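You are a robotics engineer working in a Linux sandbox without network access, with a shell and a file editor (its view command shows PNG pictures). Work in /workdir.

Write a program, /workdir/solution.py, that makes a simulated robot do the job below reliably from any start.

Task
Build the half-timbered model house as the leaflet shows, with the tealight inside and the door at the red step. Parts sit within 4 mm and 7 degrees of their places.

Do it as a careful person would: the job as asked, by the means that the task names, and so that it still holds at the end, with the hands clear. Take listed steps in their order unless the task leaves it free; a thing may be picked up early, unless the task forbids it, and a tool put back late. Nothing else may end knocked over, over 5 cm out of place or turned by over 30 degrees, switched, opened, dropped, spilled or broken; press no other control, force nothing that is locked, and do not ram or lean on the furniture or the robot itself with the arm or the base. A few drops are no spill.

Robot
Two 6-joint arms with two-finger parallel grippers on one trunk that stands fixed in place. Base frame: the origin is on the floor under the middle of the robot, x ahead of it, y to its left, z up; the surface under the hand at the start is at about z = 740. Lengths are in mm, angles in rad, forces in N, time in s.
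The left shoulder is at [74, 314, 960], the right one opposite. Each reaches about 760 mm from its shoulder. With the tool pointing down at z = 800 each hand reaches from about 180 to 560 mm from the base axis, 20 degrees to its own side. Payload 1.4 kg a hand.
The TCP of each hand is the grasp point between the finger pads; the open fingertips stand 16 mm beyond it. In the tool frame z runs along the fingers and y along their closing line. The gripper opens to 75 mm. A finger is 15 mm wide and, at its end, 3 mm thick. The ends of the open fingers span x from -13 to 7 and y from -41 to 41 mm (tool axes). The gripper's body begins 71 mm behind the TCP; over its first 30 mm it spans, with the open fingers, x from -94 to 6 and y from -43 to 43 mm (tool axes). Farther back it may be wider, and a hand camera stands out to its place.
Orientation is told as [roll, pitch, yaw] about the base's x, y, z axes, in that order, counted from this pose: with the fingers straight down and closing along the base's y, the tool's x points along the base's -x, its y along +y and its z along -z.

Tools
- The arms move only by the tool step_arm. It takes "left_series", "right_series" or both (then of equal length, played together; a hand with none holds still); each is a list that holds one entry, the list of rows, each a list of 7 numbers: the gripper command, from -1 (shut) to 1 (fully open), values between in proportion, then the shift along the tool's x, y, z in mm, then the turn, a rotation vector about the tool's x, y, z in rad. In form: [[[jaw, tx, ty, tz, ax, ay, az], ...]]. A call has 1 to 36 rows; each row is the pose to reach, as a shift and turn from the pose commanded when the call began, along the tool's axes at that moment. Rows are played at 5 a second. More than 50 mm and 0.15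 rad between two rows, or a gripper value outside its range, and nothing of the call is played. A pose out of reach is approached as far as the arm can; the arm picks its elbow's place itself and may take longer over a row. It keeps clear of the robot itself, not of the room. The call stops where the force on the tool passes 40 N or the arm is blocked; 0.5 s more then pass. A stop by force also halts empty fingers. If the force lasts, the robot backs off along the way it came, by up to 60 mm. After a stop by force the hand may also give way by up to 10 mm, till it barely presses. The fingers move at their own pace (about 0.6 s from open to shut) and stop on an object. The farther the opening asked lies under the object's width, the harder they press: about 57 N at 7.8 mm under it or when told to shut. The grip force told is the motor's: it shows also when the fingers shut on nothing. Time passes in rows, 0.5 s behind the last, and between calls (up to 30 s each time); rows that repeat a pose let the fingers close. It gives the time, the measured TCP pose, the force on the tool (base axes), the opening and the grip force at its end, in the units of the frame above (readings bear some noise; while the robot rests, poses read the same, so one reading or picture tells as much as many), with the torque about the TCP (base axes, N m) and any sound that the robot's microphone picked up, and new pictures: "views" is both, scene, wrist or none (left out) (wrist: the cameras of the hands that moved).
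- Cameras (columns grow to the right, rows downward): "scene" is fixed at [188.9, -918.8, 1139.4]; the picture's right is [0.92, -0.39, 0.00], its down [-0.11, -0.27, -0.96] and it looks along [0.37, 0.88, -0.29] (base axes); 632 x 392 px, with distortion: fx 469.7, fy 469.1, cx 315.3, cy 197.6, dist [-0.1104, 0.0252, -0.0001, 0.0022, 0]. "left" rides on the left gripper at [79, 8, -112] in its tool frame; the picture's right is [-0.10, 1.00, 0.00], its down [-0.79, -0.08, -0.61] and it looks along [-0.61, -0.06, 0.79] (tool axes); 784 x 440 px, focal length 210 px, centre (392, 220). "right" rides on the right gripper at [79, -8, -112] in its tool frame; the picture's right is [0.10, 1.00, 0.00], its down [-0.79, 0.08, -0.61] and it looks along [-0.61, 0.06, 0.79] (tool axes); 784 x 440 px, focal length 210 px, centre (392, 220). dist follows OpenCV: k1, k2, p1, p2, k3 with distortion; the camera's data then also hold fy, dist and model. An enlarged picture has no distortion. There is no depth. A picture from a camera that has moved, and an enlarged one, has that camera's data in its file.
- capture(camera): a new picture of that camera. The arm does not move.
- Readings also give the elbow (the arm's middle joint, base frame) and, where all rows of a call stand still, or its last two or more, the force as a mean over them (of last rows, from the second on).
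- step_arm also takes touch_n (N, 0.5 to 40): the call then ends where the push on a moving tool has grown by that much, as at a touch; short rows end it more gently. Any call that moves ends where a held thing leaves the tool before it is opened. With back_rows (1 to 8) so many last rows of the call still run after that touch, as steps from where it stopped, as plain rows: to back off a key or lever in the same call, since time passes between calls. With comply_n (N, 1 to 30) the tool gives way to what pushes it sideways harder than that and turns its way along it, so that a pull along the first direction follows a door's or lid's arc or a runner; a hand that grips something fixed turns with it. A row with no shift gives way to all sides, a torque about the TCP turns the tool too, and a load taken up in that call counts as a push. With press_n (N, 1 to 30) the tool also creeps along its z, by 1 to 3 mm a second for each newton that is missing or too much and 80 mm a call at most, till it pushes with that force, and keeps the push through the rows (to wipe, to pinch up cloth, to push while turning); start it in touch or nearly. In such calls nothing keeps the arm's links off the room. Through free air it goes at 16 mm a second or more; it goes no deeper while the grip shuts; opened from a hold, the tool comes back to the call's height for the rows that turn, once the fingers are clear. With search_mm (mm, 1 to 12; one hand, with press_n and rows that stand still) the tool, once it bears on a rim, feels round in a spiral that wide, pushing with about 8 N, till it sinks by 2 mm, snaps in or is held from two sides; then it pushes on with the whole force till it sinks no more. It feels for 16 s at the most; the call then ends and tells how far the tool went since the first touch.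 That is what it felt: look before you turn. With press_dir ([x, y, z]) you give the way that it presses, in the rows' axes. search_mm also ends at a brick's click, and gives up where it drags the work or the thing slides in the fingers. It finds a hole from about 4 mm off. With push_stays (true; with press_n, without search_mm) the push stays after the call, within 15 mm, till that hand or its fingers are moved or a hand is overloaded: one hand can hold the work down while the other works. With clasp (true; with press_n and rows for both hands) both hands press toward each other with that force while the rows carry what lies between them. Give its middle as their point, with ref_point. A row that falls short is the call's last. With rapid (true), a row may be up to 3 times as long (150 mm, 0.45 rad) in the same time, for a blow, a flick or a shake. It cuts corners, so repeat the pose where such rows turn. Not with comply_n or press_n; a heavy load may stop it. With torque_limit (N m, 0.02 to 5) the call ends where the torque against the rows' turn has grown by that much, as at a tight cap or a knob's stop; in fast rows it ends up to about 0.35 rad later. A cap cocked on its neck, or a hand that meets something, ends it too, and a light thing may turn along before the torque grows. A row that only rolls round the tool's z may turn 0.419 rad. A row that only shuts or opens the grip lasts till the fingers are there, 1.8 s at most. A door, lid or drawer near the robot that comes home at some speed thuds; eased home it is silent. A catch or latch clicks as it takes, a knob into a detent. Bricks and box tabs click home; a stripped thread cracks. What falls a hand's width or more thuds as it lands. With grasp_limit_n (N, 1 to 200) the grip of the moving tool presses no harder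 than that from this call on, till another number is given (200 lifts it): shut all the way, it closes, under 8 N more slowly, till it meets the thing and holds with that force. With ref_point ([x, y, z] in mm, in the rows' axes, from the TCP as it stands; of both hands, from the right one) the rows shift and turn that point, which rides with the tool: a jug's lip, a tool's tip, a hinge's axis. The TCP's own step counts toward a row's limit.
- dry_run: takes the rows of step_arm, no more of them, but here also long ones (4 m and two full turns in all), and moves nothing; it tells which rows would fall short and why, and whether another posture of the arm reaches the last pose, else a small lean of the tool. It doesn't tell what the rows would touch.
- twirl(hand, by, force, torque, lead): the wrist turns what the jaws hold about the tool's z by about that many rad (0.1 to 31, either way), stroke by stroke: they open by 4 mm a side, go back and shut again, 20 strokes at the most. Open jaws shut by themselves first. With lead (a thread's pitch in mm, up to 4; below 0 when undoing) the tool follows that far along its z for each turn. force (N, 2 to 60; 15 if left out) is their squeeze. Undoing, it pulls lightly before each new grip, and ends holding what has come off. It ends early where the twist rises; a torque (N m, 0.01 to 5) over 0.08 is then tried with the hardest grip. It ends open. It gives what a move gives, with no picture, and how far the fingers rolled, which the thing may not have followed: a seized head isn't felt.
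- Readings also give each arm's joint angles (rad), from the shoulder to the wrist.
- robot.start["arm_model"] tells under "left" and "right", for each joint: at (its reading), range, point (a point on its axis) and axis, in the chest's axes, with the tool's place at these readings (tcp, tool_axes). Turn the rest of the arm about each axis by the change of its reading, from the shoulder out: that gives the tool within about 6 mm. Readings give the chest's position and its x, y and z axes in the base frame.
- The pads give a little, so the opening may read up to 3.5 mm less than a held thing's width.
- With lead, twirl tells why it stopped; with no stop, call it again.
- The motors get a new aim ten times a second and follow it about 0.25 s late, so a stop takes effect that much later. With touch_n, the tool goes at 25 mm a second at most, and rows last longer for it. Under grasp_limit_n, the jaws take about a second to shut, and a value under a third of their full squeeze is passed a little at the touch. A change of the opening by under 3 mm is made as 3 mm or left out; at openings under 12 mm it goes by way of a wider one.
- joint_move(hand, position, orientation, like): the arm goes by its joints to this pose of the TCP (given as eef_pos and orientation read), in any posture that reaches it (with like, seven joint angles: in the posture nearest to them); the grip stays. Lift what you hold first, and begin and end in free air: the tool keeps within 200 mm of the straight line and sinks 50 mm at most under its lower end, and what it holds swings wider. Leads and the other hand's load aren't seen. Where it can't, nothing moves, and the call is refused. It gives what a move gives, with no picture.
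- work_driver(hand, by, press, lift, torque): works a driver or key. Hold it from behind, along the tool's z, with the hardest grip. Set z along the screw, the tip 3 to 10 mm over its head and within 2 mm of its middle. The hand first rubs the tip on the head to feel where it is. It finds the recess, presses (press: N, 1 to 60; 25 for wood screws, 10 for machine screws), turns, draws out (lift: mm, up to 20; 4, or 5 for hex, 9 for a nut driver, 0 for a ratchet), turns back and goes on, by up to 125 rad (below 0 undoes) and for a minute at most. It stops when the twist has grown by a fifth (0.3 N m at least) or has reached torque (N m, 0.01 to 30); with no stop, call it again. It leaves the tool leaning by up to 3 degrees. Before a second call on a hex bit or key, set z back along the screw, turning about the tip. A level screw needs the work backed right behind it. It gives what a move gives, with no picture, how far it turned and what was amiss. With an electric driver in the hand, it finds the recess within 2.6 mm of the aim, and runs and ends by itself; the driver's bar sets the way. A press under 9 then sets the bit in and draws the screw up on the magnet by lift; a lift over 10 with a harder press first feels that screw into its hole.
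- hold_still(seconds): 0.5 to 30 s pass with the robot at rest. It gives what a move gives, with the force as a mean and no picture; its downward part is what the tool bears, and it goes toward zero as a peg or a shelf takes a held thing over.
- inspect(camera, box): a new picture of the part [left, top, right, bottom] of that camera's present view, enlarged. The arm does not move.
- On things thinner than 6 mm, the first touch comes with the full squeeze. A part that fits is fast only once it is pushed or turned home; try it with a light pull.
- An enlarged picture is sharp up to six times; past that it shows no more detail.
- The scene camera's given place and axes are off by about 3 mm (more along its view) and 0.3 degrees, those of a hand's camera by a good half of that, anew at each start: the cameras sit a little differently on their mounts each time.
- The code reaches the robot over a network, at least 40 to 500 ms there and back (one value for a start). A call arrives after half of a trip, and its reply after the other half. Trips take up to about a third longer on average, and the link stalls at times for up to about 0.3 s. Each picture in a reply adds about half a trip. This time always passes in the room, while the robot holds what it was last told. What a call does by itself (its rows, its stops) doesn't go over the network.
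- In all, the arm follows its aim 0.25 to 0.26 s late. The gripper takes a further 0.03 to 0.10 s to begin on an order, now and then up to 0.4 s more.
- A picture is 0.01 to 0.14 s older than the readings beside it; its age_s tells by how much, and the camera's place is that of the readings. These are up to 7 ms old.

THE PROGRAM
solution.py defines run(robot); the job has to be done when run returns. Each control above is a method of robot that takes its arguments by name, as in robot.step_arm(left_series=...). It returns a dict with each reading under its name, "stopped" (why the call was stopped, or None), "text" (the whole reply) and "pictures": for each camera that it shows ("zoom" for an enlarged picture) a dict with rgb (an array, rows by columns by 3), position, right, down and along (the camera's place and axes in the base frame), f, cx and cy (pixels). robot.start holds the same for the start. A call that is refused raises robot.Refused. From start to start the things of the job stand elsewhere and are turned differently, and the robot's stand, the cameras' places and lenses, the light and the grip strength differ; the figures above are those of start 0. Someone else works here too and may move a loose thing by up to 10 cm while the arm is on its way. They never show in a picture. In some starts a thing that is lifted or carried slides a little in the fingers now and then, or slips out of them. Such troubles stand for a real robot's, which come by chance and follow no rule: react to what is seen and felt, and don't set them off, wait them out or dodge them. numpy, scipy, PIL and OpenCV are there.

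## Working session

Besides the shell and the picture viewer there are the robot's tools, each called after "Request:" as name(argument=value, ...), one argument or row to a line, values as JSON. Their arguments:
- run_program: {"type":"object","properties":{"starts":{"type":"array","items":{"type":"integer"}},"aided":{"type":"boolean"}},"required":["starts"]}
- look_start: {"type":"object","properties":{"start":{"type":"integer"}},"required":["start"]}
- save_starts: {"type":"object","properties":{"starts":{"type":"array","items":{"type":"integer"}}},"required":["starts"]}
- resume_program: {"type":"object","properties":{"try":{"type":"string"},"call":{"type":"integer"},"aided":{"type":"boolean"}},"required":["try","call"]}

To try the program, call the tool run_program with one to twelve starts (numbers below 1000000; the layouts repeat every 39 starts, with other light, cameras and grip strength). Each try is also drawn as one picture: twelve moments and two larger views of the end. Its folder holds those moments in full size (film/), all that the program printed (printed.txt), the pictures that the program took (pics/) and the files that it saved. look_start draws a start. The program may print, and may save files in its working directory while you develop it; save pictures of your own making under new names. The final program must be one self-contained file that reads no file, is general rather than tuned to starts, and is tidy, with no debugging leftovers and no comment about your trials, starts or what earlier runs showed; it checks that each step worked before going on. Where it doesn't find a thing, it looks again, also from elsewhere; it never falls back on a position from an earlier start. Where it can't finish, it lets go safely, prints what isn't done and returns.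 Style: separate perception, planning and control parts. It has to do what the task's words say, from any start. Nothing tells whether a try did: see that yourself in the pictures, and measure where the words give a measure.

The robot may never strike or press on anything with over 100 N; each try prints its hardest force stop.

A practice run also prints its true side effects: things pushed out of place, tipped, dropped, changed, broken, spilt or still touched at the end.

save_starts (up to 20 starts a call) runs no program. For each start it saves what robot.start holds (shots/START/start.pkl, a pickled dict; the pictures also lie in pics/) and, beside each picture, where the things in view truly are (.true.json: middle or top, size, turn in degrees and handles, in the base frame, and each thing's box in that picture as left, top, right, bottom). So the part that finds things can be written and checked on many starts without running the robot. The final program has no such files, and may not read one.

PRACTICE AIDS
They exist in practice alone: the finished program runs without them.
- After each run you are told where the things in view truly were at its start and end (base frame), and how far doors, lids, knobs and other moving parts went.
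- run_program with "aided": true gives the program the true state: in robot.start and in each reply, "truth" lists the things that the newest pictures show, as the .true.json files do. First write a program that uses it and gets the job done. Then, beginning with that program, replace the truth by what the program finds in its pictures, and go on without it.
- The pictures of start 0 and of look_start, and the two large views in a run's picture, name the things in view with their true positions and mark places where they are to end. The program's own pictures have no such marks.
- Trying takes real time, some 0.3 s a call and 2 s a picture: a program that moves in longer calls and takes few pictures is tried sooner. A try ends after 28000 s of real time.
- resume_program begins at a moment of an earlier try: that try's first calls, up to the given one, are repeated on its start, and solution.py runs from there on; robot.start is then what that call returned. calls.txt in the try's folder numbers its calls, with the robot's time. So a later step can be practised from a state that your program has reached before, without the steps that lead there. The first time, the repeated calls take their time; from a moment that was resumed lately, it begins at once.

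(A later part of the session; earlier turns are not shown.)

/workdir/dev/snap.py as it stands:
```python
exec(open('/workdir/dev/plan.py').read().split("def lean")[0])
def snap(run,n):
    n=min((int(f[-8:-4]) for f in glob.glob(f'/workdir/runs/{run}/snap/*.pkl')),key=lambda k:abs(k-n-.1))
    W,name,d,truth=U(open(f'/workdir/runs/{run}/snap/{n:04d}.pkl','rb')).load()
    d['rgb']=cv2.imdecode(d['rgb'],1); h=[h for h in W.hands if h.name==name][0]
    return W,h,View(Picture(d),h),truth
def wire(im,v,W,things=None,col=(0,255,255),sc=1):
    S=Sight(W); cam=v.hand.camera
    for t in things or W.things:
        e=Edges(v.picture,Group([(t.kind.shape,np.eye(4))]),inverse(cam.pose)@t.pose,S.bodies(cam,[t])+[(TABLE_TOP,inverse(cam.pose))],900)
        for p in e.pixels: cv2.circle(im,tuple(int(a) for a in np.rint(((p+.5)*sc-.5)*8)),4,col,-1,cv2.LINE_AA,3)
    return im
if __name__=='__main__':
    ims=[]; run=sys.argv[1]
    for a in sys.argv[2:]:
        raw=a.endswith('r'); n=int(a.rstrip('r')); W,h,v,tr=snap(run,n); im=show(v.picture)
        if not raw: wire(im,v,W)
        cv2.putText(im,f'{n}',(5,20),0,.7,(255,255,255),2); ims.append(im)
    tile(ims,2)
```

```bash
cd /workdir && cat src/56_shove.py src/57_site.py
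```

```text
# ======================================================================
# Planning: shoving a thing over the table, with the shut fingertips or with a stick
# ======================================================================

SHOVE_LENGTHS = (40.0, 85.0)
SHOVE_SHARES = np.linspace(0, 1, 7)
SHOVE_GAP = 4.0  # from the fingertips to the wall before they push
YAW_STEPS = 48
TIPS = np.vstack([finger.outline[finger.outline[:, 2] > -35][::2, :3] for finger in FINGERS.values()])
SHOVE_REACH = 735.0
MOST_FETCH_TRIES, MOST_FETCH_PLACES = 1500, 80
AWKWARD = 5.0  # a taking that costs more is worth a shove first
OUT_OF_REACH = 12.0  # what a place costs at which a part can't be taken
LANE = Shape([block(-40, 220, -90, 90, -10, 100, HAND)])  # the room that a leaning hand needs before a part


class Pusher:
    """What shoves: the shut fingertips of either hand, or the foot of a post that one hand holds as a stick."""

    def __init__(self, hand=None, kind=None, place=None):
        self.hand, self.stick = hand, [(kind.hull, place)] if hand else []
        self.tips = np.vstack([TIPS] + [apply(inner, shape.probes) for shape, inner in self.stick])
        self.reach = SHOVE_REACH + (120 if hand else 30)
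        leans = range(0, 91, 10) if hand else (*range(-10, 41, 10), 46, 51, 55, 58, 61)
        self.turns = np.array([rot_y(-lean * DEG) @ rot_x(tilt * DEG) @ rot_z(roll * DEG) @ FINGERS_DOWN
                               for lean in leans for tilt in (-20, 0, 20) for roll in (-90, -70, -45, 0, 45, 70, 90)])


FINGERTIPS = Pusher()


def spot_of(places):
    return places[..., 0, 3] + 1j * places[..., 1, 3]


def pose_key(spots, yaws):
    """Equal for poses on the table that are nearly the same."""
    return np.round(spots / 16) + 100 * np.round(yaws % (2 * np.pi) / (8 * DEG))


def remoteness(places):
    return np.maximum(reach_to(spot_of(places)) - 560, 0) / 14


def reach_to(spots):
    """How far positions, given as complex numbers, lie from the nearer arm."""
    return np.minimum(*(np.abs(spots - complex(*arm_base(side)[:2])) for side in (-1, 1)))


class Shoves:
    """Where each shove takes a kind of thing, in its own frame: positions as complex numbers, and yaws."""

    def __init__(self, kind):
        radius = 0.85 * np.linalg.norm(kind.hull.high[:2])  # at which the table's friction acts
        rows = [(*shove, length * np.clip(radius / 45, 0.55, 1)) for shove in kind.shoves for length in SHOVE_LENGTHS]
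        self.points, self.headings, self.walls, self.highest, self.lengths = (np.array(column, float) for column in zip(*rows))
        self.contacts = contacts = self.points[:, 0] + 1j * self.points[:, 1]
        ways = np.exp(1j * self.headings)
        spins = (contacts.conj() * ways).imag / radius ** 2 + 1e-9
        self.yaws = np.outer(spins * self.lengths / np.abs(ways + 1j * spins * contacts), SHOVE_SHARES)
        self.spots = (ways / (1j * spins))[:, None] * (np.exp(1j * self.yaws) - 1)
        self.paths = pose(np.stack([self.spots.real, self.spots.imag, 0 * self.yaws], -1), rot_z(self.yaws))

    def efforts(self, numbers, gaps):
        return 0.5 + self.lengths[numbers] / 400 + np.maximum(30 - gaps, 0) / 40


shoves_for = functools.cache(Shoves)


class Shove:
    """One hand's shove. The thing's path and the tool's poses are given in the thing's first frame."""

    def __init__(self, hand, thing, number, tools, tip, approach, retreat):
        self.hand, self.thing, self.contact = hand, thing, number // len(SHOVE_LENGTHS)
        self.path, self.tools, self.tip = shoves_for(thing.kind).paths[number], tools, tip
        self.approach, self.retreat, self.cost = approach, retreat, np.inf


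def shove_tools(hand, pusher, kind, place, number):
    """For each turn of the tool: its poses along a shove, the same drawn back from the wall, and its touching point."""
    shoves = shoves_for(kind)
    path = place @ shoves.paths[number]
    contacts = apply(path, shoves.points[number])
    ways = path[:, :3, :3] @ rot_z(shoves.headings[number])[:, 0]
    outward = contacts[0] - arm_base(hand.side)
    turns = rot_z(np.arctan2(outward[1], outward[0])) @ pusher.turns
    points = pusher.tips @ np.swapaxes(turns, 1, 2)
    lowest = points[..., 2].min(1)
    ahead = np.where(points[..., 2] < lowest[:, None] + shoves.walls[number], points @ ways[0], -np.inf)
    touching = ahead > ahead.max(1, keepdims=True) - 1
    touch = (points * touching[..., None]).sum(1) / touching.sum(1)[:, None]
    low = touch[:, 2] - lowest < shoves.highest[number]
    tools = pose(contacts[:, None] - np.c_[touch[:, :2], lowest][low], turns[low])
    return tools, shifted(tools, 1.5 * UP - SHOVE_GAP * ways[:, None]), np.einsum("ni,nij->nj", touch[low], turns[low])


def rough_shove_costs(room, tools):
    costs = np.maximum(station_costs(room, tools[0], UP, 0), station_costs(room, tools[-1], UP, 0))
    return costs + 1.5 * (1 + tools[0, :, 2, 2]) / (1 - np.cos(45 * DEG))


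def hand_for_shove(rooms, thing, place, number, pusher=FINGERTIPS):
    """The best way to carry out a shove on a thing at a given pose; None if neither hand can."""
    shoves, options = shoves_for(thing.kind), []
    for room in rooms:
        distance = np.linalg.norm((apply(place, shoves.points[number]) - arm_base(room.hand.side))[:2])
        futile = (room.hand, number // len(SHOVE_LENGTHS)) in thing.futile
        if distance > pusher.reach or futile or pusher.hand not in (None, room.hand):
            continue
        tools, apart, tips = shove_tools(room.hand, pusher, thing.kind, place, number)
        costs = rough_shove_costs(room, tools)
        options += [(costs[k], room, tools[:, k], apart[:, k], tips[k]) for k in np.flatnonzero(np.isfinite(costs))]
    for _, room, tools, apart, tip in sorted(options, key=lambda option: option[0])[:12]:
        movers = hand_bodies(0) + pusher.stick
        if min(clearance(movers, tools, room.bodies), room.floor_clearance(movers[2:], tools)) > 5:
            places = place @ shoves.paths[number]
            legs = [empty_leg(room, Body(thing.kind.hull, places[k]), apart[k], [(0.0, 0.0)], pusher.stick) for k in (0, -1)]
            if np.isfinite(legs[0].cost + legs[1].cost):
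                return Shove(room.hand, thing, number, inverse(place) @ np.r_[apart[:1], tools[1:]], tip, *legs)
    return None


class Leeway:
    """How much room a kind of thing has on the table, at each position and yaw."""

    def __init__(self, free, kind):
        corners = cv2.convexHull(np.float32(kind.hull.corners[:, :2]))[:, 0] @ (1, 1j)
        rim = np.concatenate([np.linspace(a, b, int(abs(b - a) / 16) + 2) for a, b in zip(corners, np.roll(corners, 1))])
        size, maps = int(np.abs(rim).max() / CELL) + 1, []
        for yaw in np.arange(YAW_STEPS) * 2 * np.pi / YAW_STEPS:
            cells, kernel = np.round(rim * np.exp(1j * yaw) / CELL) + size * (1 + 1j), np.zeros((2 * size + 1,) * 2, np.uint8)
            kernel[cells.real.astype(int), cells.imag.astype(int)] = 1
            maps.append(cv2.erode(np.uint8(np.minimum(free, 255)), kernel))
        self.maps = np.array(maps)

    def at(self, spots, yaws):
        cells = cells_of(np.stack([spots.real, spots.imag], -1))
        steps = np.rint(yaws * YAW_STEPS / (2 * np.pi)).astype(int) % YAW_STEPS
        return self.maps[steps, cells[..., 0], cells[..., 1]].astype(float)


class Outcomes:
    """Places to which a few shoves bring a thing, each with its effort and the shoves that lead there."""

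    def __init__(self, thing, leeway, firsts, rounds, region):
        shoves, self.thing = shoves_for(thing.kind), thing
        spots, yaws = np.array([complex(*thing.pose[:2, 3])]), np.array([yaw_of(thing.pose)])
        efforts, self.routes = np.zeros(1), np.full((1, rounds), -1)
        least_gap, frontier = min(leeway.at(spots, yaws)[0] - 3, 15), np.zeros(1, int)
        for step in range(rounds):
            parents, numbers = (grid.ravel() for grid in np.meshgrid(frontier, firsts if step == 0 else range(len(shoves.spots))))
            new_spots = spots[parents, None] + np.exp(1j * yaws[parents, None]) * shoves.spots[numbers, 2::2]
            new_yaws = yaws[parents, None] + shoves.yaws[numbers, 2::2]
            gaps = leeway.at(new_spots, new_yaws).min(1)
            new_efforts = efforts[parents] + shoves.efforts(numbers, gaps)
            touched = reach_to(spots[parents] + np.exp(1j * yaws[parents]) * shoves.contacts[numbers])
            new_efforts += np.maximum(touched - SHOVE_REACH + 30, 0) / 40
            good = np.flatnonzero((gaps >= least_gap) & region(new_spots[:, -1]) & ((touched < SHOVE_REACH) | (step == 0)))
            good = good[np.argsort(new_efforts[good])]
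            known, routes = len(spots), self.routes[parents[good]]
            routes[:, step] = numbers[good]
            spots, yaws, efforts = np.r_[spots, new_spots[good, -1]], np.r_[yaws, new_yaws[good, -1]], np.r_[efforts, new_efforts[good]]
            kept = np.sort(np.unique(pose_key(spots, yaws), return_index=True)[1])
            spots, yaws, efforts, self.routes = spots[kept], yaws[kept], efforts[kept], np.r_[self.routes, routes][kept]
            frontier = np.random.default_rng(0).permutation(np.arange(known, len(kept)))[:1200]
        self.places = pose(np.c_[spots.real, spots.imag, np.full(len(spots), thing.pose[2, 3])], rot_z(yaws))
        self.efforts, self.gaps = efforts, leeway.at(spots, yaws)

    def sweep(self, number):
        """The poses through which the thing passes on the way to one of the places."""
        places = [self.thing.pose]
        for shove in self.routes[number][self.routes[number] >= 0]:
            places += list(places[-1] @ shoves_for(self.thing.kind).paths[shove, 2::2])
        return np.array(places)


def possible_shoves(rooms, thing):
    return {number: shove for number in range(len(shoves_for(thing.kind).spots))
            if (shove := hand_for_shove(rooms, thing, thing.pose, number))}


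def rough_ease(rooms, kind, places):
    """A guess at what it costs to get a part from each of these places."""
    grips = grips_for(kind)
    tools = places[:, None] @ grips.tools[grips.usual]
    taking = np.min([(station_costs(room, tools, UP, 0) + grips.costs[grips.usual]).min(1) for room in rooms], 0)
    return np.minimum(taking, 5 + remoteness(places))


def plan_fetch(planner, thing, pusher=FINGERTIPS, stuck=False):
    """The first of some shoves that bring a part to where it is easier to take; None if there are none.

    Stuck, the part can't be moved on from where it is, even if it can be taken there.
    """
    if thing.support is not None or thing.pose[2, 2] < 0.99 or not thing.kind.shoves:
        return None
    kind, rooms = thing.kind, [planner.room(hand, [thing]) for hand in planner.world.hands]
    shoves, leeway = shoves_for(kind), Leeway(planner.free_table(planner.standing([thing]), 0), kind)
    least_gap = min(leeway.at(spot_of(thing.pose), yaw_of(thing.pose)) - 3, 15)
    queue, order, seen = [], itertools.count(), set()

    def taking_cost(place):
        return min(Takings(room, kind, place, 0.0).least_cost() for room in rooms)

    def go_on_from(place, effort, first):
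        spots, yaws = spot_of(place) + np.exp(1j * yaw_of(place)) * shoves.spots[:, 2::2], yaw_of(place) + shoves.yaws[:, 2::2]
        gaps = leeway.at(spots, yaws).min(1)
        numbers = np.flatnonzero(gaps >= least_gap)
        efforts = effort + shoves.efforts(numbers, gaps[numbers])
        for number, after, ease in zip(numbers, efforts, rough_ease(rooms, kind, place @ shoves.paths[numbers, -1])):
            heapq.heappush(queue, (after + ease, next(order), after, place, number, first))

    present, best = taking_cost(thing.pose), None
    least = min(np.inf if stuck else present, OUT_OF_REACH + remoteness(thing.pose))
    go_on_from(thing.pose, 0.7, None)
    for _ in range(MOST_FETCH_TRIES):
        if not queue or queue[0][0] > least or len(seen) > MOST_FETCH_PLACES:
            break
        _, _, effort, before, number, first = heapq.heappop(queue)
        place = before @ shoves.paths[number, -1]
        key = pose_key(spot_of(place), yaw_of(place) * (not kind.shape.round_about_z))
        if key not in seen and (shove := hand_for_shove(rooms, thing, before, number, pusher)):
            seen.add(key)
            go_on_from(place, effort, first or shove)
            taking = taking_cost(place)
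            cost = effort + min(taking if taking < present - 1 else np.inf, OUT_OF_REACH + remoteness(place))
            if cost < least:
                best = first or shove
                least = best.cost = cost
    return best


class Raking:
    """A hand takes a post, and shoves a part with it."""

    def __init__(self, thing, post, taking):
        self.thing, self.post, self.taking = thing, post, taking


def plan_raking(planner, thing):
    """How to bring a part nearer that the fingers can't get at; None if no post helps."""
    grips, ways, best = grips_for(CORNER_POST), {}, (np.inf, None)
    for post in planner.world.things:
        if post.kind is CORNER_POST and post.known and not post.built:
            for takings, number in itertools.product(planner.takings(post), np.flatnonzero(grips.plain & (grips.pads[:, 2] > 65))):
                if np.isfinite(takings.costs[number]) and np.isfinite((taking := takings.check(number)).cost):
                    ways.setdefault((taking.hand, round(taking.grip[2, 0], 2)), []).append(Raking(thing, post, taking))
    for raking in (min(alike, key=lambda each: each.taking.cost) for alike in ways.values()):
        if shove := plan_fetch(planner, thing, Pusher(raking.taking.hand, CORNER_POST, inverse(raking.taking.grip))):
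            best = min(best, (shove.cost + raking.taking.cost, raking), key=lambda each: each[0])
    return best[1]


def plan_unblocking(planner, thing):
    """A move that takes a loose part out from between an arm and a part that it can't get at; None if there is none."""
    spot = thing.pose[:3, 3]
    home = min((arm_base(hand.side) - spot for hand in planner.world.hands), key=np.linalg.norm)
    lane = Body(LANE, flat_pose(*spot[:2], TABLE_Z, np.arctan2(home[1], home[0])))
    loose = [each for each in planner.loose_parts()
             if each is not thing and clearance([(each.kind.hull, np.eye(4))], each.pose[None], [lane]) < 0]
    for each in sorted(loose, key=lambda each: gap(each.pose, thing.pose)[0]):
        if move := planner.clearing(each, [lane]) or plan_fetch(planner, each):
            return move
    return None


def plan_move(planner, things, goals):
    """The next move toward having one of some like parts at one of the goals; None if there is none."""
    transfer = planner.next_transfer(things, goals)
    if transfer:
        return transfer.taking.cost > AWKWARD and plan_fetch(planner, transfer.thing) or transfer
    moves = (plan(planner, thing) for plan in (functools.partial(plan_fetch, stuck=True), plan_raking, plan_unblocking)
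             for thing in things)
    return next(filter(None, moves), None)
# ======================================================================
# Planning: where the house is built, and where the cameras look from
# ======================================================================

HOUSE_ROOM = Shape([block(-115, 115, -90, 90, 0, 245, WOOD)])
DEMANDING = (PLASTER_PANEL, BRICK_PANEL, WINDOW_PANEL, DOOR_PANEL, FRAME, GABLE, RIDGE, ROOF)
CLEARING_COST = 3.0


@functools.cache
def seat_tools(kind):
    """For each seat of a kind: the grips with which the hand clears the house, and their tool poses over the seat."""
    grips, bodies, out = grips_for(kind), [], []
    for step in LEAFLET:
        bodies += [Body(each.hull, place) for each, place in step]
        for seat in (place for each, place in step if each is kind):
            others = [body for body in bodies if body.place is not seat]
            ways = [(number, seat @ turn @ grips.tools[number]) for turn in kind.turns for number in np.flatnonzero(grips.usual)]
            numbers, tools = zip(*(way for way in ways
                                   if clearance(hand_bodies(grips.widths[way[0]] + 11), way[1][None], others) > 3))
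            out.append((np.array(numbers), shifted(np.array(tools), seat[:3, 2] * (45 if kind is ROOF else free_height(kind.depth)))))
    return out


def site_costs(planner, sites):
    """How hard the house would be to build with the plinth at each site."""
    total = np.zeros(len(sites))
    for kind in DEMANDING:
        things = [thing for thing in planner.world.things if thing.kind is kind and thing.known]
        grips = grips_for(kind)
        over_table = apply(grips.tools, HAND_CORNERS)[..., 2].min(1) + kind.stand > 6
        anew = np.where(over_table, grips.costs + 2 * REGRASP_COST, np.inf)
        costs = np.full((len(sites), len(seat_tools(kind)), len(things)), 25.0)
        for hand, takings in zip(planner.world.hands, zip(*map(planner.takings, things))):
            rests = things[0].support is None or any(np.isfinite(each.costs).any() for each in takings)
            taking = np.array([np.minimum(each.costs, anew if rests else np.inf) for each in takings])
            for seat, (numbers, tools) in enumerate(seat_tools(kind)):
                setting = posture_costs(hand, sites[:, None] @ tools, 0.03)
                costs[:, seat] = np.minimum(costs[:, seat], (1.5 * setting[:, None] + taking[:, numbers]).min(-1))
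        total += [matrix[linear_sum_assignment(matrix)].sum() for matrix in costs]
    return total


def best_sites(planner, plinth, shoves, without):
    """Some of the sites that shoves lead to, the best first: each with its cost, its first shove and the way there."""
    leeway = Leeway(planner.free_table(planner.standing([plinth] + without), 25), PLINTH)
    outcomes = Outcomes(plinth, leeway, np.array(list(shoves), int), 7,
                        lambda spots: (spots.real < max(450, plinth.pose[0, 3] + 20)) & (np.abs(spots.imag - 30) < 220))
    efforts = outcomes.efforts + np.maximum(45 - outcomes.gaps, 0) / 12
    luck = np.random.default_rng(0).gumbel(size=len(efforts))
    tried = np.r_[0, np.argsort(0.7 * efforts + np.abs(outcomes.places[:, 0, 3] - 310) / 25 - luck)[:250]]
    totals = efforts[tried] + site_costs(planner, outcomes.places[tried]) - 1.0 * (tried == 0)
    return [(totals[k], shoves.get(outcomes.routes[tried[k], 0]), outcomes.sweep(tried[k])) for k in np.argsort(totals)[:40]]


def plan_site(planner, plinth):
    """The next step toward a site where the arms reach the whole house: a shove, a transfer that clears the way, or None."""
    shoves = possible_shoves([planner.room(hand, [plinth]) for hand in planner.world.hands], plinth)
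    cost, shove, sweep = best_sites(planner, plinth, shoves, [])[0]
    loose = planner.loose_parts()
    options = []
    for free_cost, _, way in best_sites(planner, plinth, shoves, loose):
        in_the_way = [thing for thing in loose
                      if clearance([(PLINTH.hull, np.eye(4))], way[1:], [Body(thing.kind.hull, thing.pose)]) < NEAR] if len(way) > 1 else []
        if in_the_way:
            options.append((free_cost + CLEARING_COST * len(in_the_way), in_the_way, way))
    for free_cost, in_the_way, way in sorted(options, key=lambda option: option[0])[:3]:
        kept_free = [Body(PLINTH.hull, place) for place in way] + [Body(HOUSE_ROOM, way[-1])]
        transfer = free_cost < cost and planner.clearing(in_the_way[0], kept_free)
        if transfer:
            return transfer, way[-1]
    return shove, sweep[-1]


def viewpoint(room, cover, target, distance, elevation, rng, penalty):
    """Joint angles from which the hand's camera has a view of a point; the penalty judges joints and camera places."""
    hand, count = room.hand, 5000
    distances = distance * rng.uniform(0.8, 1.3, count)
    elevations = np.clip(elevation + rng.normal(0, 0.2, count), 0.25, 1.5)
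    aside = rng.uniform((-0.6, 0.3), (0.6, 0.55), (count, 2))  # of the point in the picture, away from the fingers
    toward = rot_z(rng.uniform(-np.pi, np.pi, count)) @ rot_y(np.pi / 2 + elevations)
    turns = toward @ rot_z(np.pi / 2 + rng.normal(0, 0.7, count)) @ rot_y(aside[:, 0]) @ rot_x(-aside[:, 1])
    cameras = target - toward[:, :, 2] * distances[:, None]
    q = joints_for(pose(cameras, turns) @ inverse(hand.camera.place), hand.side)
    costs = 3 * np.log(distances / distance) ** 2 + 3 * (elevations - elevation) ** 2 + 0.3 * (q[:, 4] - np.pi / 2) ** 2
    near = joint_room(q) > 0.2
    q, costs = q[near], costs[near]
    costs += np.linalg.norm((q - hand.joints) * JOINT_WEIGHTS, axis=1) / 1500 + penalty(q, cameras[near])
    best = np.argsort(costs)[:250]
    best = best[room.headroom(q[best], cover) > 25] if len(best) else best
    return q[best[0]] if len(best) else None


def waiting_joints(room, house, rng):
    """A posture out of the other arm's way, with the house in view."""
    side = room.hand.side

    def in_the_way(q, _):
        points, _, tools = chain(q, side)
        spots = np.concatenate([points[:, 2:5], apply(tools, HAND_CORNERS), tools[:, None, :3, 3]], 1)
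        return np.maximum(300 + side * spots[..., 1].T, 0).max(0) / 30 + np.maximum(tools[:, 0, 3] - 380, 0) / 100

    return viewpoint(room, cover_of(hand_bodies(FULL_OPENING)), apply(house, (0, 0, 125)), 450, 30 * DEG, rng, in_the_way)


def watching_joints(room, points, face, screens, rng):
    """A posture with a view of some points, along a given line and past some bodies.

    None if the present one will do, or there is none.
    """
    hand, spot = room.hand, points.mean(0)

    def poorness(_, cameras):
        hidden = [np.any([body.shape.cast(apply(body.back, point), (cameras - point) @ body.place[:3, :3])[0] < 1
                          for body in screens], 0) for point in points]
        crossing = np.maximum(hand.side * (cameras[:, 1] - spot[1]) + 100, 0)
        return 8 * np.maximum(0.55 - np.abs(unit(spot - cameras) @ face), 0) + 4 * np.mean(hidden, 0) + crossing / 150

    across, down, along = apply(inverse(hand.camera.pose), spot)
    present = poorness(None, hand.camera.pose[None, :3, 3])[0] if abs(across) < 1.5 * along and 0.1 < -down / along < 0.9 else np.inf
    joints = None if present < 1.6 else viewpoint(room, cover_of(hand_bodies(FULL_OPENING)), spot, 420, 30 * DEG, rng, poorness)
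    if joints is None or poorness(None, (forward(joints, hand.side) @ hand.camera.place)[None, :3, 3])[0] > present - 0.5:
        return None
    return joints
```

```bash
cd /workdir && cat src/70_skills.py src/80_job.py
```

```text
# ======================================================================
# Control: shoving a thing, taking a part, and setting it into its place
# ======================================================================

GENTLE_GRIP, FULL_GRIP = 15, 200
DABS = 15
DAB_DEPTH = 3.8
MOST_TRIM = np.array([2.5, 2.5, 0.03])


class Insertion:
    """Lowers a held part into its seat, dabbing until it finds the way in."""

    def __init__(self, crew, hand, thing, goal):
        self.world, self.arm, self.thing, self.goal = crew.world, crew.arms[hand], thing, goal
        self.way_in = np.r_[ENTRY_SHIFTS.get(thing.kind, (0, 0)), 0.0] if goal.final else np.zeros(3)
        self.aside, self.trim = self.way_in, np.zeros(3)  # in x, y and yaw: where it aims, and what the arm needs on top
        self.lag = 2.3  # so far the part stays over its command on the way down
        self.misses, self.rng = 0, crew.rng

    @property
    def offset(self):
        return inverse(self.world.seat_pose(self.thing.kind, self.goal)) @ self.thing.pose

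    @property
    def height(self):
        return self.offset[2, 3]

    @property
    def foot(self):
        return apply(self.thing.place, (0, 0, self.thing.kind.hull.low[2]))

    def tool_at(self, height):
        x, y, yaw = self.aside + self.trim
        return self.world.seat_pose(self.thing.kind, self.goal) @ flat_pose(x, y, height, yaw) @ inverse(self.thing.place)

    def hover(self, height, **options):
        self.arm.settle(self.tool_at(height), self.foot, **options)

    def lower(self, heights, force=0.0):
        forces = np.outer(np.linspace(0, force, len(heights)), -self.goal.pose[:3, 2])
        self.arm.press([self.tool_at(height - self.lag) for height in heights], forces, self.foot)
        self.world.loosen(self.thing, between_pads(self.thing, 0.3, 0.4 * DEG))
        for touched in self.world.carriers(self.thing.kind):
            self.world.loosen(touched, spread(0.15, 0.15, 0, 0.15 * DEG, 0.15 * DEG, 0.1 * DEG))
        self.world.loosen(self.goal.support, sliding(self.goal.support, 0.2, 0.1 * DEG))

    def is_past(self, rim):
        return self.height < rim - 1.3

    def is_astray(self):
        return abs(self.offset[0, 3]) > SIDE_PLAY.get(self.thing.kind, np.inf)

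    def aim_anew(self, rim):
        """Learns from a dab that met the rim, and aims a little elsewhere."""
        self.misses += 1
        miss = np.r_[self.offset[:2, 3], yaw_of(self.offset)] - self.aside
        self.trim = np.clip(self.trim - 0.4 * np.clip(miss, -MOST_TRIM, MOST_TRIM), -MOST_TRIM, MOST_TRIM)
        self.aside = self.way_in + self.rng.uniform(-1, 1, 3) * (1, 1, 0.008) * min(0.3 * (self.misses - 1), 2.2)
        self.lag = min(self.lag + 0.7 * max(self.height - rim - 0.8, 0), 5.5)

    def dab(self, rim):
        """Comes down lightly on a rim; tells whether the part went past it."""
        top, bottom = np.clip(self.height, rim, rim + 2) + 3 + self.lag, max(rim - DAB_DEPTH, -1.0)
        self.lower(np.r_[top, top, top, np.linspace(top, bottom, 9)[1:], bottom, bottom])
        return self.is_past(rim)

    def sink(self):
        """Follows the guides down; tells whether the part is near enough home to be let go."""
        stride, force = 5.0, 0.0
        while self.height > 1.5 and force < 4 and not self.is_astray():
            before = self.height
            self.lower(np.linspace(before, max(before - stride, -1.0), 7)[1:], force)
            if self.height < before - min(0.3 * stride, 0.5 * before):
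                stride = 16.0
            elif self.height > self.goal.depth - 3:
                return False
            else:
                stride, force = 5.0, force + 1.5
        if self.height > min(0.35 * self.goal.depth + 0.6, 7) or self.is_astray():
            return False
        self.aside = self.aside - 1.2 * self.way_in
        self.lower(np.linspace(self.height, -1.0, 6), 0.7)
        return True


class Builder:
    def __init__(self, crew, lookout):
        self.crew, self.lookout, self.world, self.arms = crew, lookout, crew.world, crew.arms
        self.gripped = 0.0  # the opening at which the fingers last met a part

    def check_place(self, hand, thing, must_show):
        before = thing.pose
        there = self.lookout.locate(hand, thing)
        if there is False or must_show and not there:
            raise Missing(base_of(thing))
        distance, angle = offset_between(thing.kind, thing.pose, before)
        if distance > 14 or angle > 10 * DEG:
            raise Trouble(f"the {base_of(thing).kind.name} stands elsewhere now")

    def reach_for(self, hand, thing, station, approach):
        """Brings the tool to a pose that is given in a thing's frame."""
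        arm, way = self.arms[hand], approach.corners[-1]
        self.crew.make_way_for(hand)
        self.crew.go_to(hand, joints_for(shifted(thing.pose @ station, way), hand.side), approach.opening)
        self.check_place(hand, thing, True)
        above = shifted(thing.pose @ station, way)
        with self.crew.way_out(hand, above):
            arm.glide(above, shifted(thing.pose @ station, unit(way) * 6))
            self.check_place(hand, thing, False)
            arm.settle(thing.pose @ station, within=2.0, tries=2)

    def shove(self, shove):
        """Pushes a thing over the table with the shut fingers, and looks where it has got to."""
        hand, thing, arm = shove.hand, shove.thing, self.arms[shove.hand]
        self.reach_for(hand, thing, shifted(shove.tools[0], 5 * UP), shove.approach)
        first = thing.pose
        tools = first @ shove.tools
        with contextlib.suppress(Trouble):
            arm.push(tools, shove.tip, 0.6 * thing.kind.weight, min(0.6 * thing.kind.weight, 1.5))
        arm.relax()
        start, end, tip = (apply(tool, shove.tip) for tool in (tools[0], tools[-1], hand.pose))
        share = np.clip((tip - start) @ (end - start) / ((end - start) @ (end - start)), 0, 1.3)
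        self.world.reset(thing, None, first @ blend(np.eye(4), shove.path[-1], share), sliding(thing, 4, 4 * DEG, 0.3))
        apart = shifted(hand.pose, 3 * UP + SHOVE_GAP * unit((tools[-2] - tools[-1])[:3, 3]))
        arm.glide(apart, shifted(apart, shove.retreat.corners[-1]))
        if not self.lookout.locate(hand, thing, (12, 14 * DEG)):
            self.lookout.search(thing)
        if gap(thing.pose, first)[0] < 0.2 * gap(shove.path[-1], np.eye(4))[0]:
            thing.futile.add((hand, shove.contact))

    def take(self, thing, taking):
        """Grips a part and lifts it into free air."""
        hand, arm = taking.hand, self.arms[taking.hand]
        thing.haunts, thing.fumbles = [Goal(thing.support, thing.place, guided_depth(thing))] * (thing.support is not None), 0
        self.reach_for(hand, thing, taking.station, taking.approach)
        arm.set_jaw(0, grasp_limit_n=GENTLE_GRIP if thing.kind is TEALIGHT else FULL_GRIP)
        if not max(taking.width - 5.5, 1.0) < hand.opening < taking.width + 3:
            arm.set_jaw(taking.approach.opening)
            arm.glide(shifted(hand.pose, taking.approach.corners[-1]))
            self.world.loosen(base_of(thing), sliding(base_of(thing), 4, 4 * DEG))
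            raise Missing(thing)
        if thing.support is not None:
            self.world.loosen(thing.support, sliding(thing.support, 1.0, 0.5 * DEG))
        self.world.hand_over(thing, hand)
        self.centre_in_hand(thing, taking)
        self.gripped = hand.opening
        lift = [shifted(hand.pose, corner) for corner in taking.lift.corners]
        with self.crew.way_out(hand, lift[-1]):
            arm.glide(*lift)
        self.check_grip(hand)

    def centre_in_hand(self, thing, taking):
        """The closing fingers have centred the part and set it square between them."""
        slack = gap(taking.grip, taking.station)[1] > 1e-3
        if slack:
            thing.place = inverse(taking.grip) @ taking.station @ thing.place
        self.world.loosen(thing, between_pads(thing, 2.5 if slack else 0.7, (4 if slack else 1) * DEG, 5, 5 * DEG))
        information = np.linalg.inv(between_pads(thing, 300, 3, 0.3, 0.5 * DEG))
        self.world.absorb(thing, taking.hand, inverse(taking.grip), information)

    def has_grip(self, hand):
        return max(self.gripped - 5.0, 1.0) < hand.opening < self.gripped + 5.0

    def check_grip(self, hand):
        if not self.has_grip(hand):
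            raise Trouble(f"the {self.crew.held(hand).kind.name} has left the fingers")

    def set_down(self, thing, setting):
        """Carries a held part to its goal and lets it go there."""
        hand, goal, arm = setting.hand, setting.goal, self.arms[setting.hand]
        thing.haunts, thing.fumbles = [goal] * (goal.support is not None) + thing.haunts[-1:], thing.fumbles + 1
        self.crew.make_way_for(hand)
        self.crew.go_to(hand, joints_for(shifted(goal.pose @ inverse(thing.place), setting.entry.corners[-1]), hand.side))
        self.check_grip(hand)
        if goal.final:
            self.crew.post_watcher(hand, thing, setting)
        self.lookout.sight_work(hand, thing, goal, False)
        if np.any(np.greater(gap(inverse(thing.place), setting.grip), (9, 7 * DEG))):
            raise Trouble(f"the {thing.kind.name} has shifted in the fingers")
        with self.crew.way_out(hand, *(shifted(goal.pose @ inverse(thing.place), corner) for corner in setting.entry.corners)):
            if goal.support is None:
                self.lay_down(hand, goal.pose @ inverse(thing.place))
            else:
                self.insert(hand, thing, goal, setting.entry)
        arm.relax()
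        arm.set_jaw(setting.retreat.opening)
        self.world.hand_over(thing, goal.support)
        arm.glide(shifted(hand.pose, setting.retreat.corners[-1]))
        if goal.support is None:
            level = rot_z(yaw_of(thing.pose @ inverse(goal.pose))) @ goal.pose[:3, :3]
            self.world.reset(thing, None, pose((*thing.pose[:2, 3], goal.pose[2, 3]), level), sliding(thing, 2, 2 * DEG, 0.3))
        else:
            self.lookout.confirm(hand, thing, goal)

    def lay_down(self, hand, tool):
        self.arms[hand].settle(shifted(tool, 2 * ENTRY_GAP * UP), tries=1)
        self.arms[hand].press(shifted(tool, np.outer(np.linspace(2, -3.3, 7), UP)), np.outer(np.linspace(0, 0.5, 7), -UP))

    def insert(self, hand, thing, goal, entry):
        insertion, rims = Insertion(self.crew, hand, thing, goal), [goal.depth]
        if goal.depth > 50 and np.hypot(*np.subtract(*entry.corners)[:2]) < 1:
            rims = [*PEG_TOPS, goal.depth]
        elif goal.depth > 50:
            self.arms[hand].settle(shifted(insertion.tool_at(0), entry.corners[-1]), insertion.foot, 1.5)
        insertion.hover(rims[0] + 2 * ENTRY_GAP, tries=1)
        missed = None
        for _ in range(DABS + len(rims)):
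            self.lookout.sight_work(hand, thing, goal, True)
            self.check_grip(hand)
            if missed is not None:
                insertion.aim_anew(missed)
            rim = next((each for each in rims if not insertion.is_past(each)), goal.depth)
            missed = None if insertion.dab(rim) else rim
            if missed is None and rim == goal.depth:
                if insertion.sink():
                    return
                missed = rim
                if insertion.height < rim - 6:
                    self.arms[hand].glide(insertion.tool_at(rim + ENTRY_GAP))
        raise Trouble(f"the {thing.kind.name} doesn't go into its place")
# ======================================================================
# The job: the leaflet's steps in their order, and what to do when one goes wrong
# ======================================================================

MOST_SITE_STEPS, MOST_STROKES = 16, 8
MOST_STEPS, MOST_SETBACKS = 30, 10  # for one part


class Job:
    def __init__(self, robot):
        self.crew = Crew(robot)
        self.world, self.planner = self.crew.world, self.crew.planner
        self.lookout = Lookout(self.crew)
        self.builder = Builder(self.crew, self.lookout)
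        self.plinth, self.setbacks = self.world.things[0], 0
        self.goals = [(kind, Goal(self.plinth, place, kind.depth, True)) for step in LEAFLET for kind, place in step]

    def open_goals(self):
        filled = [(thing.kind, thing.seat.place) for thing in self.world.things if thing.built]
        return [(kind, goal) for kind, goal in self.goals
                if not any(other is kind and gap(place, goal.place)[0] < 1 for other, place in filled)]

    def attempt(self, step, *arguments):
        """Does a step; after trouble, finds out where things are."""
        lost = None
        try:
            return step(*arguments)
        except Trouble as trouble:
            print(f"Setback: {trouble}.")
            self.setbacks += 1
            if isinstance(trouble, Missing):
                lost = trouble.thing
        for hand in self.world.hands:
            if self.crew.held(hand) and not self.builder.has_grip(hand):
                lost = self.crew.held(hand)
        return lost and self.attempt(self.lookout.search, lost)

    def carry_out(self, move):
        if isinstance(move, Shove):
            self.builder.shove(move)
        elif isinstance(move, Raking):
            self.builder.take(move.post, move.taking)
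            for _ in range(MOST_STROKES):
                if not (shove := plan_fetch(self.planner, move.thing, Pusher(move.taking.hand, move.post.kind, move.post.place))):
                    break
                self.builder.shove(shove)
                self.builder.check_grip(move.taking.hand)
        else:
            self.builder.take(move.thing, move.taking)
            self.builder.set_down(move.thing, move.setting)

    def put_away(self, goals=()):
        """Sets down a part that is still in a hand: at one of the goals, or else on a rest. Tells whether there was one."""
        for hand in self.world.hands:
            if thing := self.crew.held(hand):
                standing = self.planner.standing()
                choices = [[each for kind, goal in goals if kind is thing.kind for each in goal.variants(kind)],
                           self.planner.rests_for(thing, standing),
                           *(self.planner.table_rests(thing.kind, standing, turn) for turn in (*thing.kind.falls, np.eye(3)))]
                settings = (self.planner.setting_for(hand, thing, each) for each in choices[np.clip(thing.fumbles - 2, 0, 2):])
                if not (setting := next(filter(None, settings), None)):
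                    raise Trouble(f"there is no way to set the {thing.kind.name} down")
                self.builder.set_down(thing, setting)
                return True
        return False

    def bring_plinth_nearer(self):
        """Does the next move toward a site where the arms reach the whole house; tells whether it is there."""
        if not self.plinth.known:
            raise Missing(self.plinth)
        if self.put_away():
            return False
        move, site = plan_site(self.planner, self.plinth)
        self.crew.choose_waiting(site)
        if move:
            self.carry_out(move)
        return move is None

    def advance(self, kind, goals):
        """Does the next move toward having a part of this kind built in."""
        if self.put_away([(kind, goal) for goal in goals]):
            return
        things = [thing for thing in self.world.things if thing.kind is kind and not thing.built]
        for thing in [self.plinth] + things:
            if not thing.known:
                raise Missing(base_of(thing))
        if not (move := plan_move(self.planner, things, goals)):
            raise Trouble(f"there is no way to build the {kind.name} in")
        self.carry_out(move)

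    def build(self):
        for _ in range(MOST_SITE_STEPS):
            if self.attempt(self.bring_plinth_nearer):
                break
        steps, least = 0, np.inf
        while left := self.open_goals():
            if len(left) < least:
                steps, self.setbacks, least = 0, 0, len(left)
            if steps >= MOST_STEPS or self.setbacks >= MOST_SETBACKS:
                break
            kind, steps = left[0][0], steps + 1
            self.attempt(self.advance, kind, [goal for each, goal in left if each is kind])

    def finish(self):
        for _ in range(4):
            self.attempt(self.put_away)
        for hand in self.world.hands:
            self.attempt(self.crew.step_aside, hand)
        left = self.open_goals()
        print("Not built in: " + ", ".join(kind.name for kind, _ in left) + "." if left else "The house is built.")


def run(robot):
    cv2.setNumThreads(1)
    job = Job(robot)
    job.lookout.survey()
    job.build()
    job.finish()
```

```bash
cd /workdir && cat dev/state.py dev/q.py; cat /tmp/t6.py; grep -E "SHOVE|TAKE|SET|PRINT|SEARCH|FOUND|STOPPED|DONE" runs/019_start59/trace.txt | cut -c1-150 | uniq -f2 | tail -n 50
```

```text
exec(open('/workdir/dev/snap.py').read().split("if __name__")[0])
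def state(d,n=None):
    """planner as it was before the step at call n (None: the last)"""
    fs=sorted(glob.glob(f'/workdir/{d}/state/*.pkl')); f=fs[-1] if n is None else f'/workdir/{d}/state/{n:04d}.pkl'
    W,_,waiting,arms,cams=U(open(f,'rb')).load(); G=next(g for x in fs[::-1] if x<=f and (g:=U(open(x,'rb')).load()[1])); G.outlooks=[]
    PL=Planner(W); PL.ground=G; PL.waiting=waiting; return W,PL
def fp(p): return '(%.0f,%.0f,%.0f y%.0f)'%(*p[:3,3],yaw_of(p)/DEG)
def why(PL,t,goals):
    for tk in PL.takings(t):
        ok=np.flatnonzero(np.isfinite(tk.costs)); good=[k for k in ok[:80] if np.isfinite(tk.check(k).cost)]
        print(t.kind.name,fp(t.pose),tk.room.hand.name,'rough',len(ok),'approach',sum(np.isfinite(x.approach.cost) for x in tk.checked.values()),'good',[(int(k),round(tk.costs[k],1)) for k in good][:8])
        for g in goals:
            S=Settings(tk.room,t.kind,g); ok=np.argwhere(np.isfinite(S.costs))[:80]; good=[(int(k),round(S.costs[u,k],1)) for u,k in ok if np.isfinite(S.check(u,k).cost)]
            print('   set',fp(g.pose),'rough',len(ok),'entry',sum(np.isfinite(x.entry.cost) for x in S.checked.values()),good[:8])
def goals_of(W,kind): return [Goal(W.things[0],pl,kind.depth,True) for st in LEAFLET for k,pl in st if k is kind]
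exec(open("/workdir/dev/plan.py").read().split("def lean")[0])
def fail(s):
    W,G,wt,i,gp=U(open(f'/tmp/fail{s}.pkl','rb')).load(); PL=Planner(W); PL.ground=G; PL.waiting=dict(zip(W.hands,wt)); return W,PL,W.things[i],gp
def plot(PL,name='v/m.png',more=()):
    im=np.full((950,1300,3),255,np.uint8); px=lambda p:np.int32(np.c_[650-p[:,1],950-p[:,0]])
    H=PL.ground.heights
    pts=np.stack(np.meshgrid(np.arange(0,950,4),np.arange(-650,650,4)),-1).reshape(-1,2).astype(float); h=look_up(H,pts); inl=look_up(PL.ground.inland,pts)
    for p,a,b in zip(px(pts),h,inl): cv2.rectangle(im,tuple(map(int,p-4)),tuple(map(int,p)),(150,150,255) if a>TABLE_Z+1 else (200,235,200) if b>0 else (255,255,255),-1)
    for t in PL.world.things:
        for so in t.kind.hull.solids: cv2.polylines(im,[cv2.convexHull(px(apply(t.pose,so.corners)))],True,(0,0,0))
    for sd in(-1,1): cv2.circle(im,tuple(map(int,px(arm_base(sd)[None])[0])),709,(255,0,0))
    cv2.imwrite('/workdir/'+name,im); return im
exec(open('/workdir/dev/state.py').read())
def chain_plan(W,PL,t):
    kind=t.kind; goals=[g for g in goals_of(W,kind) if not any(o.built and o.kind is kind and gap(o.seat.place,g.place)[0]<1 for o in W.things)]; t0=time.time()
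    for k in range(7):
        tr=plan_move(PL,[t],goals)
        if tr is None: print(' NONE'); break
        if isinstance(tr,Shove): tr.thing.place=tr.thing.place@tr.path[-1]; print('shove',tr.thing.kind.name,tr.hand.name,fp(tr.thing.pose),'%.1f'%tr.cost); continue
        if not isinstance(tr,Transfer): print(type(tr).__name__); break
        g=tr.setting.goal; print(tr.thing.kind.name,tr.taking.hand.name,'%.1f+%.1f'%(tr.taking.cost,tr.setting.cost),'w',tr.taking.width,'->','FINAL' if g.final else 'rack' if g.support else 'up' if g.pose[2,2]>.9 else 'lie',fp(g.pose),'%.0fs'%(time.time()-t0))
        tr.thing.support,tr.thing.place=g.support,g.place
        if g.final: break
if __name__=='__main__':
    W,PL=state('runs/019_start86',254); chain_plan(W,PL,[t for t in W.things if t.kind is PLASTER_PANEL and not t.built][0])
 689.8 c371 SET brick panel (390,-29,765 y17) cost 1.0 lean 40 
 745.8 c403 DONE brick panel [0.6 0.0 -0.2][-0.5 -0.1 -1.4]
 745.8 c403 TAKE window panel left (508,87,744 y-82) cost 0.3 lean 20 slack 0 grip [0.0 0.0 62.0] cpu 140
 764.1 c411 SET window panel (336,-5,765 y-73) cost 0.2 lean 20 
 805.8 c436 DONE window panel [0.3 0.7 0.1][-0.1 -0.0 -0.4]
 805.8 c436 TAKE door panel left (494,193,744 y-82) cost 0.3 lean 20 slack 0 grip [0.0 0.0 62.0] cpu 148
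 819.9 c443 SET door panel (315,65,765 y-73) cost 0.2 lean 20 
 869.8 c472 DONE door panel [-0.0 0.9 0.1][0.4 0.0 0.4]
 869.8 c472 TAKE timber frame right (346,-282,740 y-168) cost 0.1 lean 10 slack 0 grip [0.0 0.0 11.5] cpu 157
 889.2 c480 SET timber frame (370,42,843 y-73) cost 0.1 lean 10 
 914.1 c495 DONE timber frame [-0.1 0.3 0.0][0.3 -0.2 0.2]
 914.1 c495 TAKE gable right (471,-433,740 y-100) cost 0.2 lean 10 slack 0 grip [0.0 0.0 50.0] cpu 165
 930.2 c502 SET gable (392,-29,858 y-73) cost 0.2 lean 10 
 953.8 c516 DONE gable [-0.5 0.6 0.0][0.1 0.0 0.3]
 953.8 c516 TAKE gable right (522,-536,740 y-62) cost 0.3 lean 20 slack 0 grip [0.0 0.0 50.0] cpu 172
 971.9 c524 SET gable (348,114,858 y-73) cost 0.3 lean 20 
 995.5 c537 DONE gable [0.1 -0.5 -0.1][0.1 -0.3 0.4]
 995.5 c537 TAKE ridge beam right (690,-163,746 y-23) cost 1.1 lean 50 slack 0 grip [0.0 0.0 12.0] cpu 180
1013.7 c545 SET ridge beam (370,43,924 y107) cost 0.4 lean 50 
1048.0 c563 DONE ridge beam [1.1 -0.3 0.1][-0.7 0.3 0.2]
1048.0 c563 TAKE roof half right (687,-334,745 y-86) cost 1.0 lean 40 slack 0 grip [0.0 -4.7 19.0] cpu 191
1069.7 c572 STOPPED stopped in row 5 (right hand): the held thing left the tool; the commanded pose is now the measured one
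1071.8 c574 PRINT Setback: the right arm stopped: stopped in row 5 (right hand): the held thing left the tool; the commanded pose is now the measured 
1071.8 c574 SEARCH roof half (692,-336,777 y-87)
1071.8 c576 FOUND roof half (683,-335,745 y-86) up [-0.0 -0.0 1.0]
1071.8 c576 TAKE roof half right (683,-335,745 y-86) cost 1.0 lean 40 slack 0 grip [0.0 -4.7 19.0] cpu 195
1088.3 c584 SET roof half (459,-220,745 y-73) cost 0.1 lean 40 REST
1101.1 c591 DONE roof half [-0.1 2.3 0.0][0.0 0.0 0.1]
1101.1 c591 TAKE roof half right (461,-219,745 y-73) cost 0.1 lean 10 slack 0 grip [0.0 -4.7 16.5] cpu 197
1116.0 c599 SET roof half (332,32,900 y-73) cost 0.2 lean 35 
1141.0 c613 DONE roof half [-0.7 0.4 0.0][0.6 -0.3 0.1]
1141.0 c613 SHOVE roof half left (699,156,745 y-99) -> (692,240,745 y-95) lean 51
1190.1 c630 SHOVED (673,227,745 y-80) off [-19 -13] 15
1190.1 c630 SHOVE roof half left (673,227,745 y-80) -> (668,306,745 y-70) lean 40
1234.3 c646 SHOVED (657,305,745 y-69) off [-12 -1] 1
1234.3 c646 SHOVE roof half left (657,305,745 y-69) -> (646,389,745 y-73) lean 30
1274.5 c661 SHOVED (658,386,746 y-82) off [12 -3] -9
1274.5 c661 SHOVE roof half left (658,386,746 y-82) -> (616,361,746 y-58) lean 40
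1319.2 c677 SHOVED (626,346,746 y-40) off [10 -15] 18
1319.2 c677 PRINT Setback: there is no way to build the roof half in.
1319.2 c677 TAKE roof half left (626,346,746 y-40) cost 3.5 lean 20 slack 15 grip [0.0 -4.7 16.5] cpu 301
1340.8 c679 PRINT Setback: the roof half isn't where it was.
1340.8 c679 SEARCH roof half (626,346,746 y-40)
1340.8 c681 FOUND roof half (656,372,745 y-40) up [-0.0 0.0 1.0]
1340.8 c681 SHOVE roof half left (656,372,745 y-40) -> (632,388,745 y-49) lean 40
1385.8 c698 SHOVED (656,391,745 y-59) off [25 3] -10
1385.8 c698 SHOVE roof half left (656,391,745 y-59) -> (608,385,745 y-84) lean 46
1428.3 c714 SHOVED (628,400,745 y-98) off [20 14] -15
1428.3 c714 PRINT Setback: there is no way to build the roof half in.
1462.4 c715 PRINT Not built in: roof half, chimney.
```

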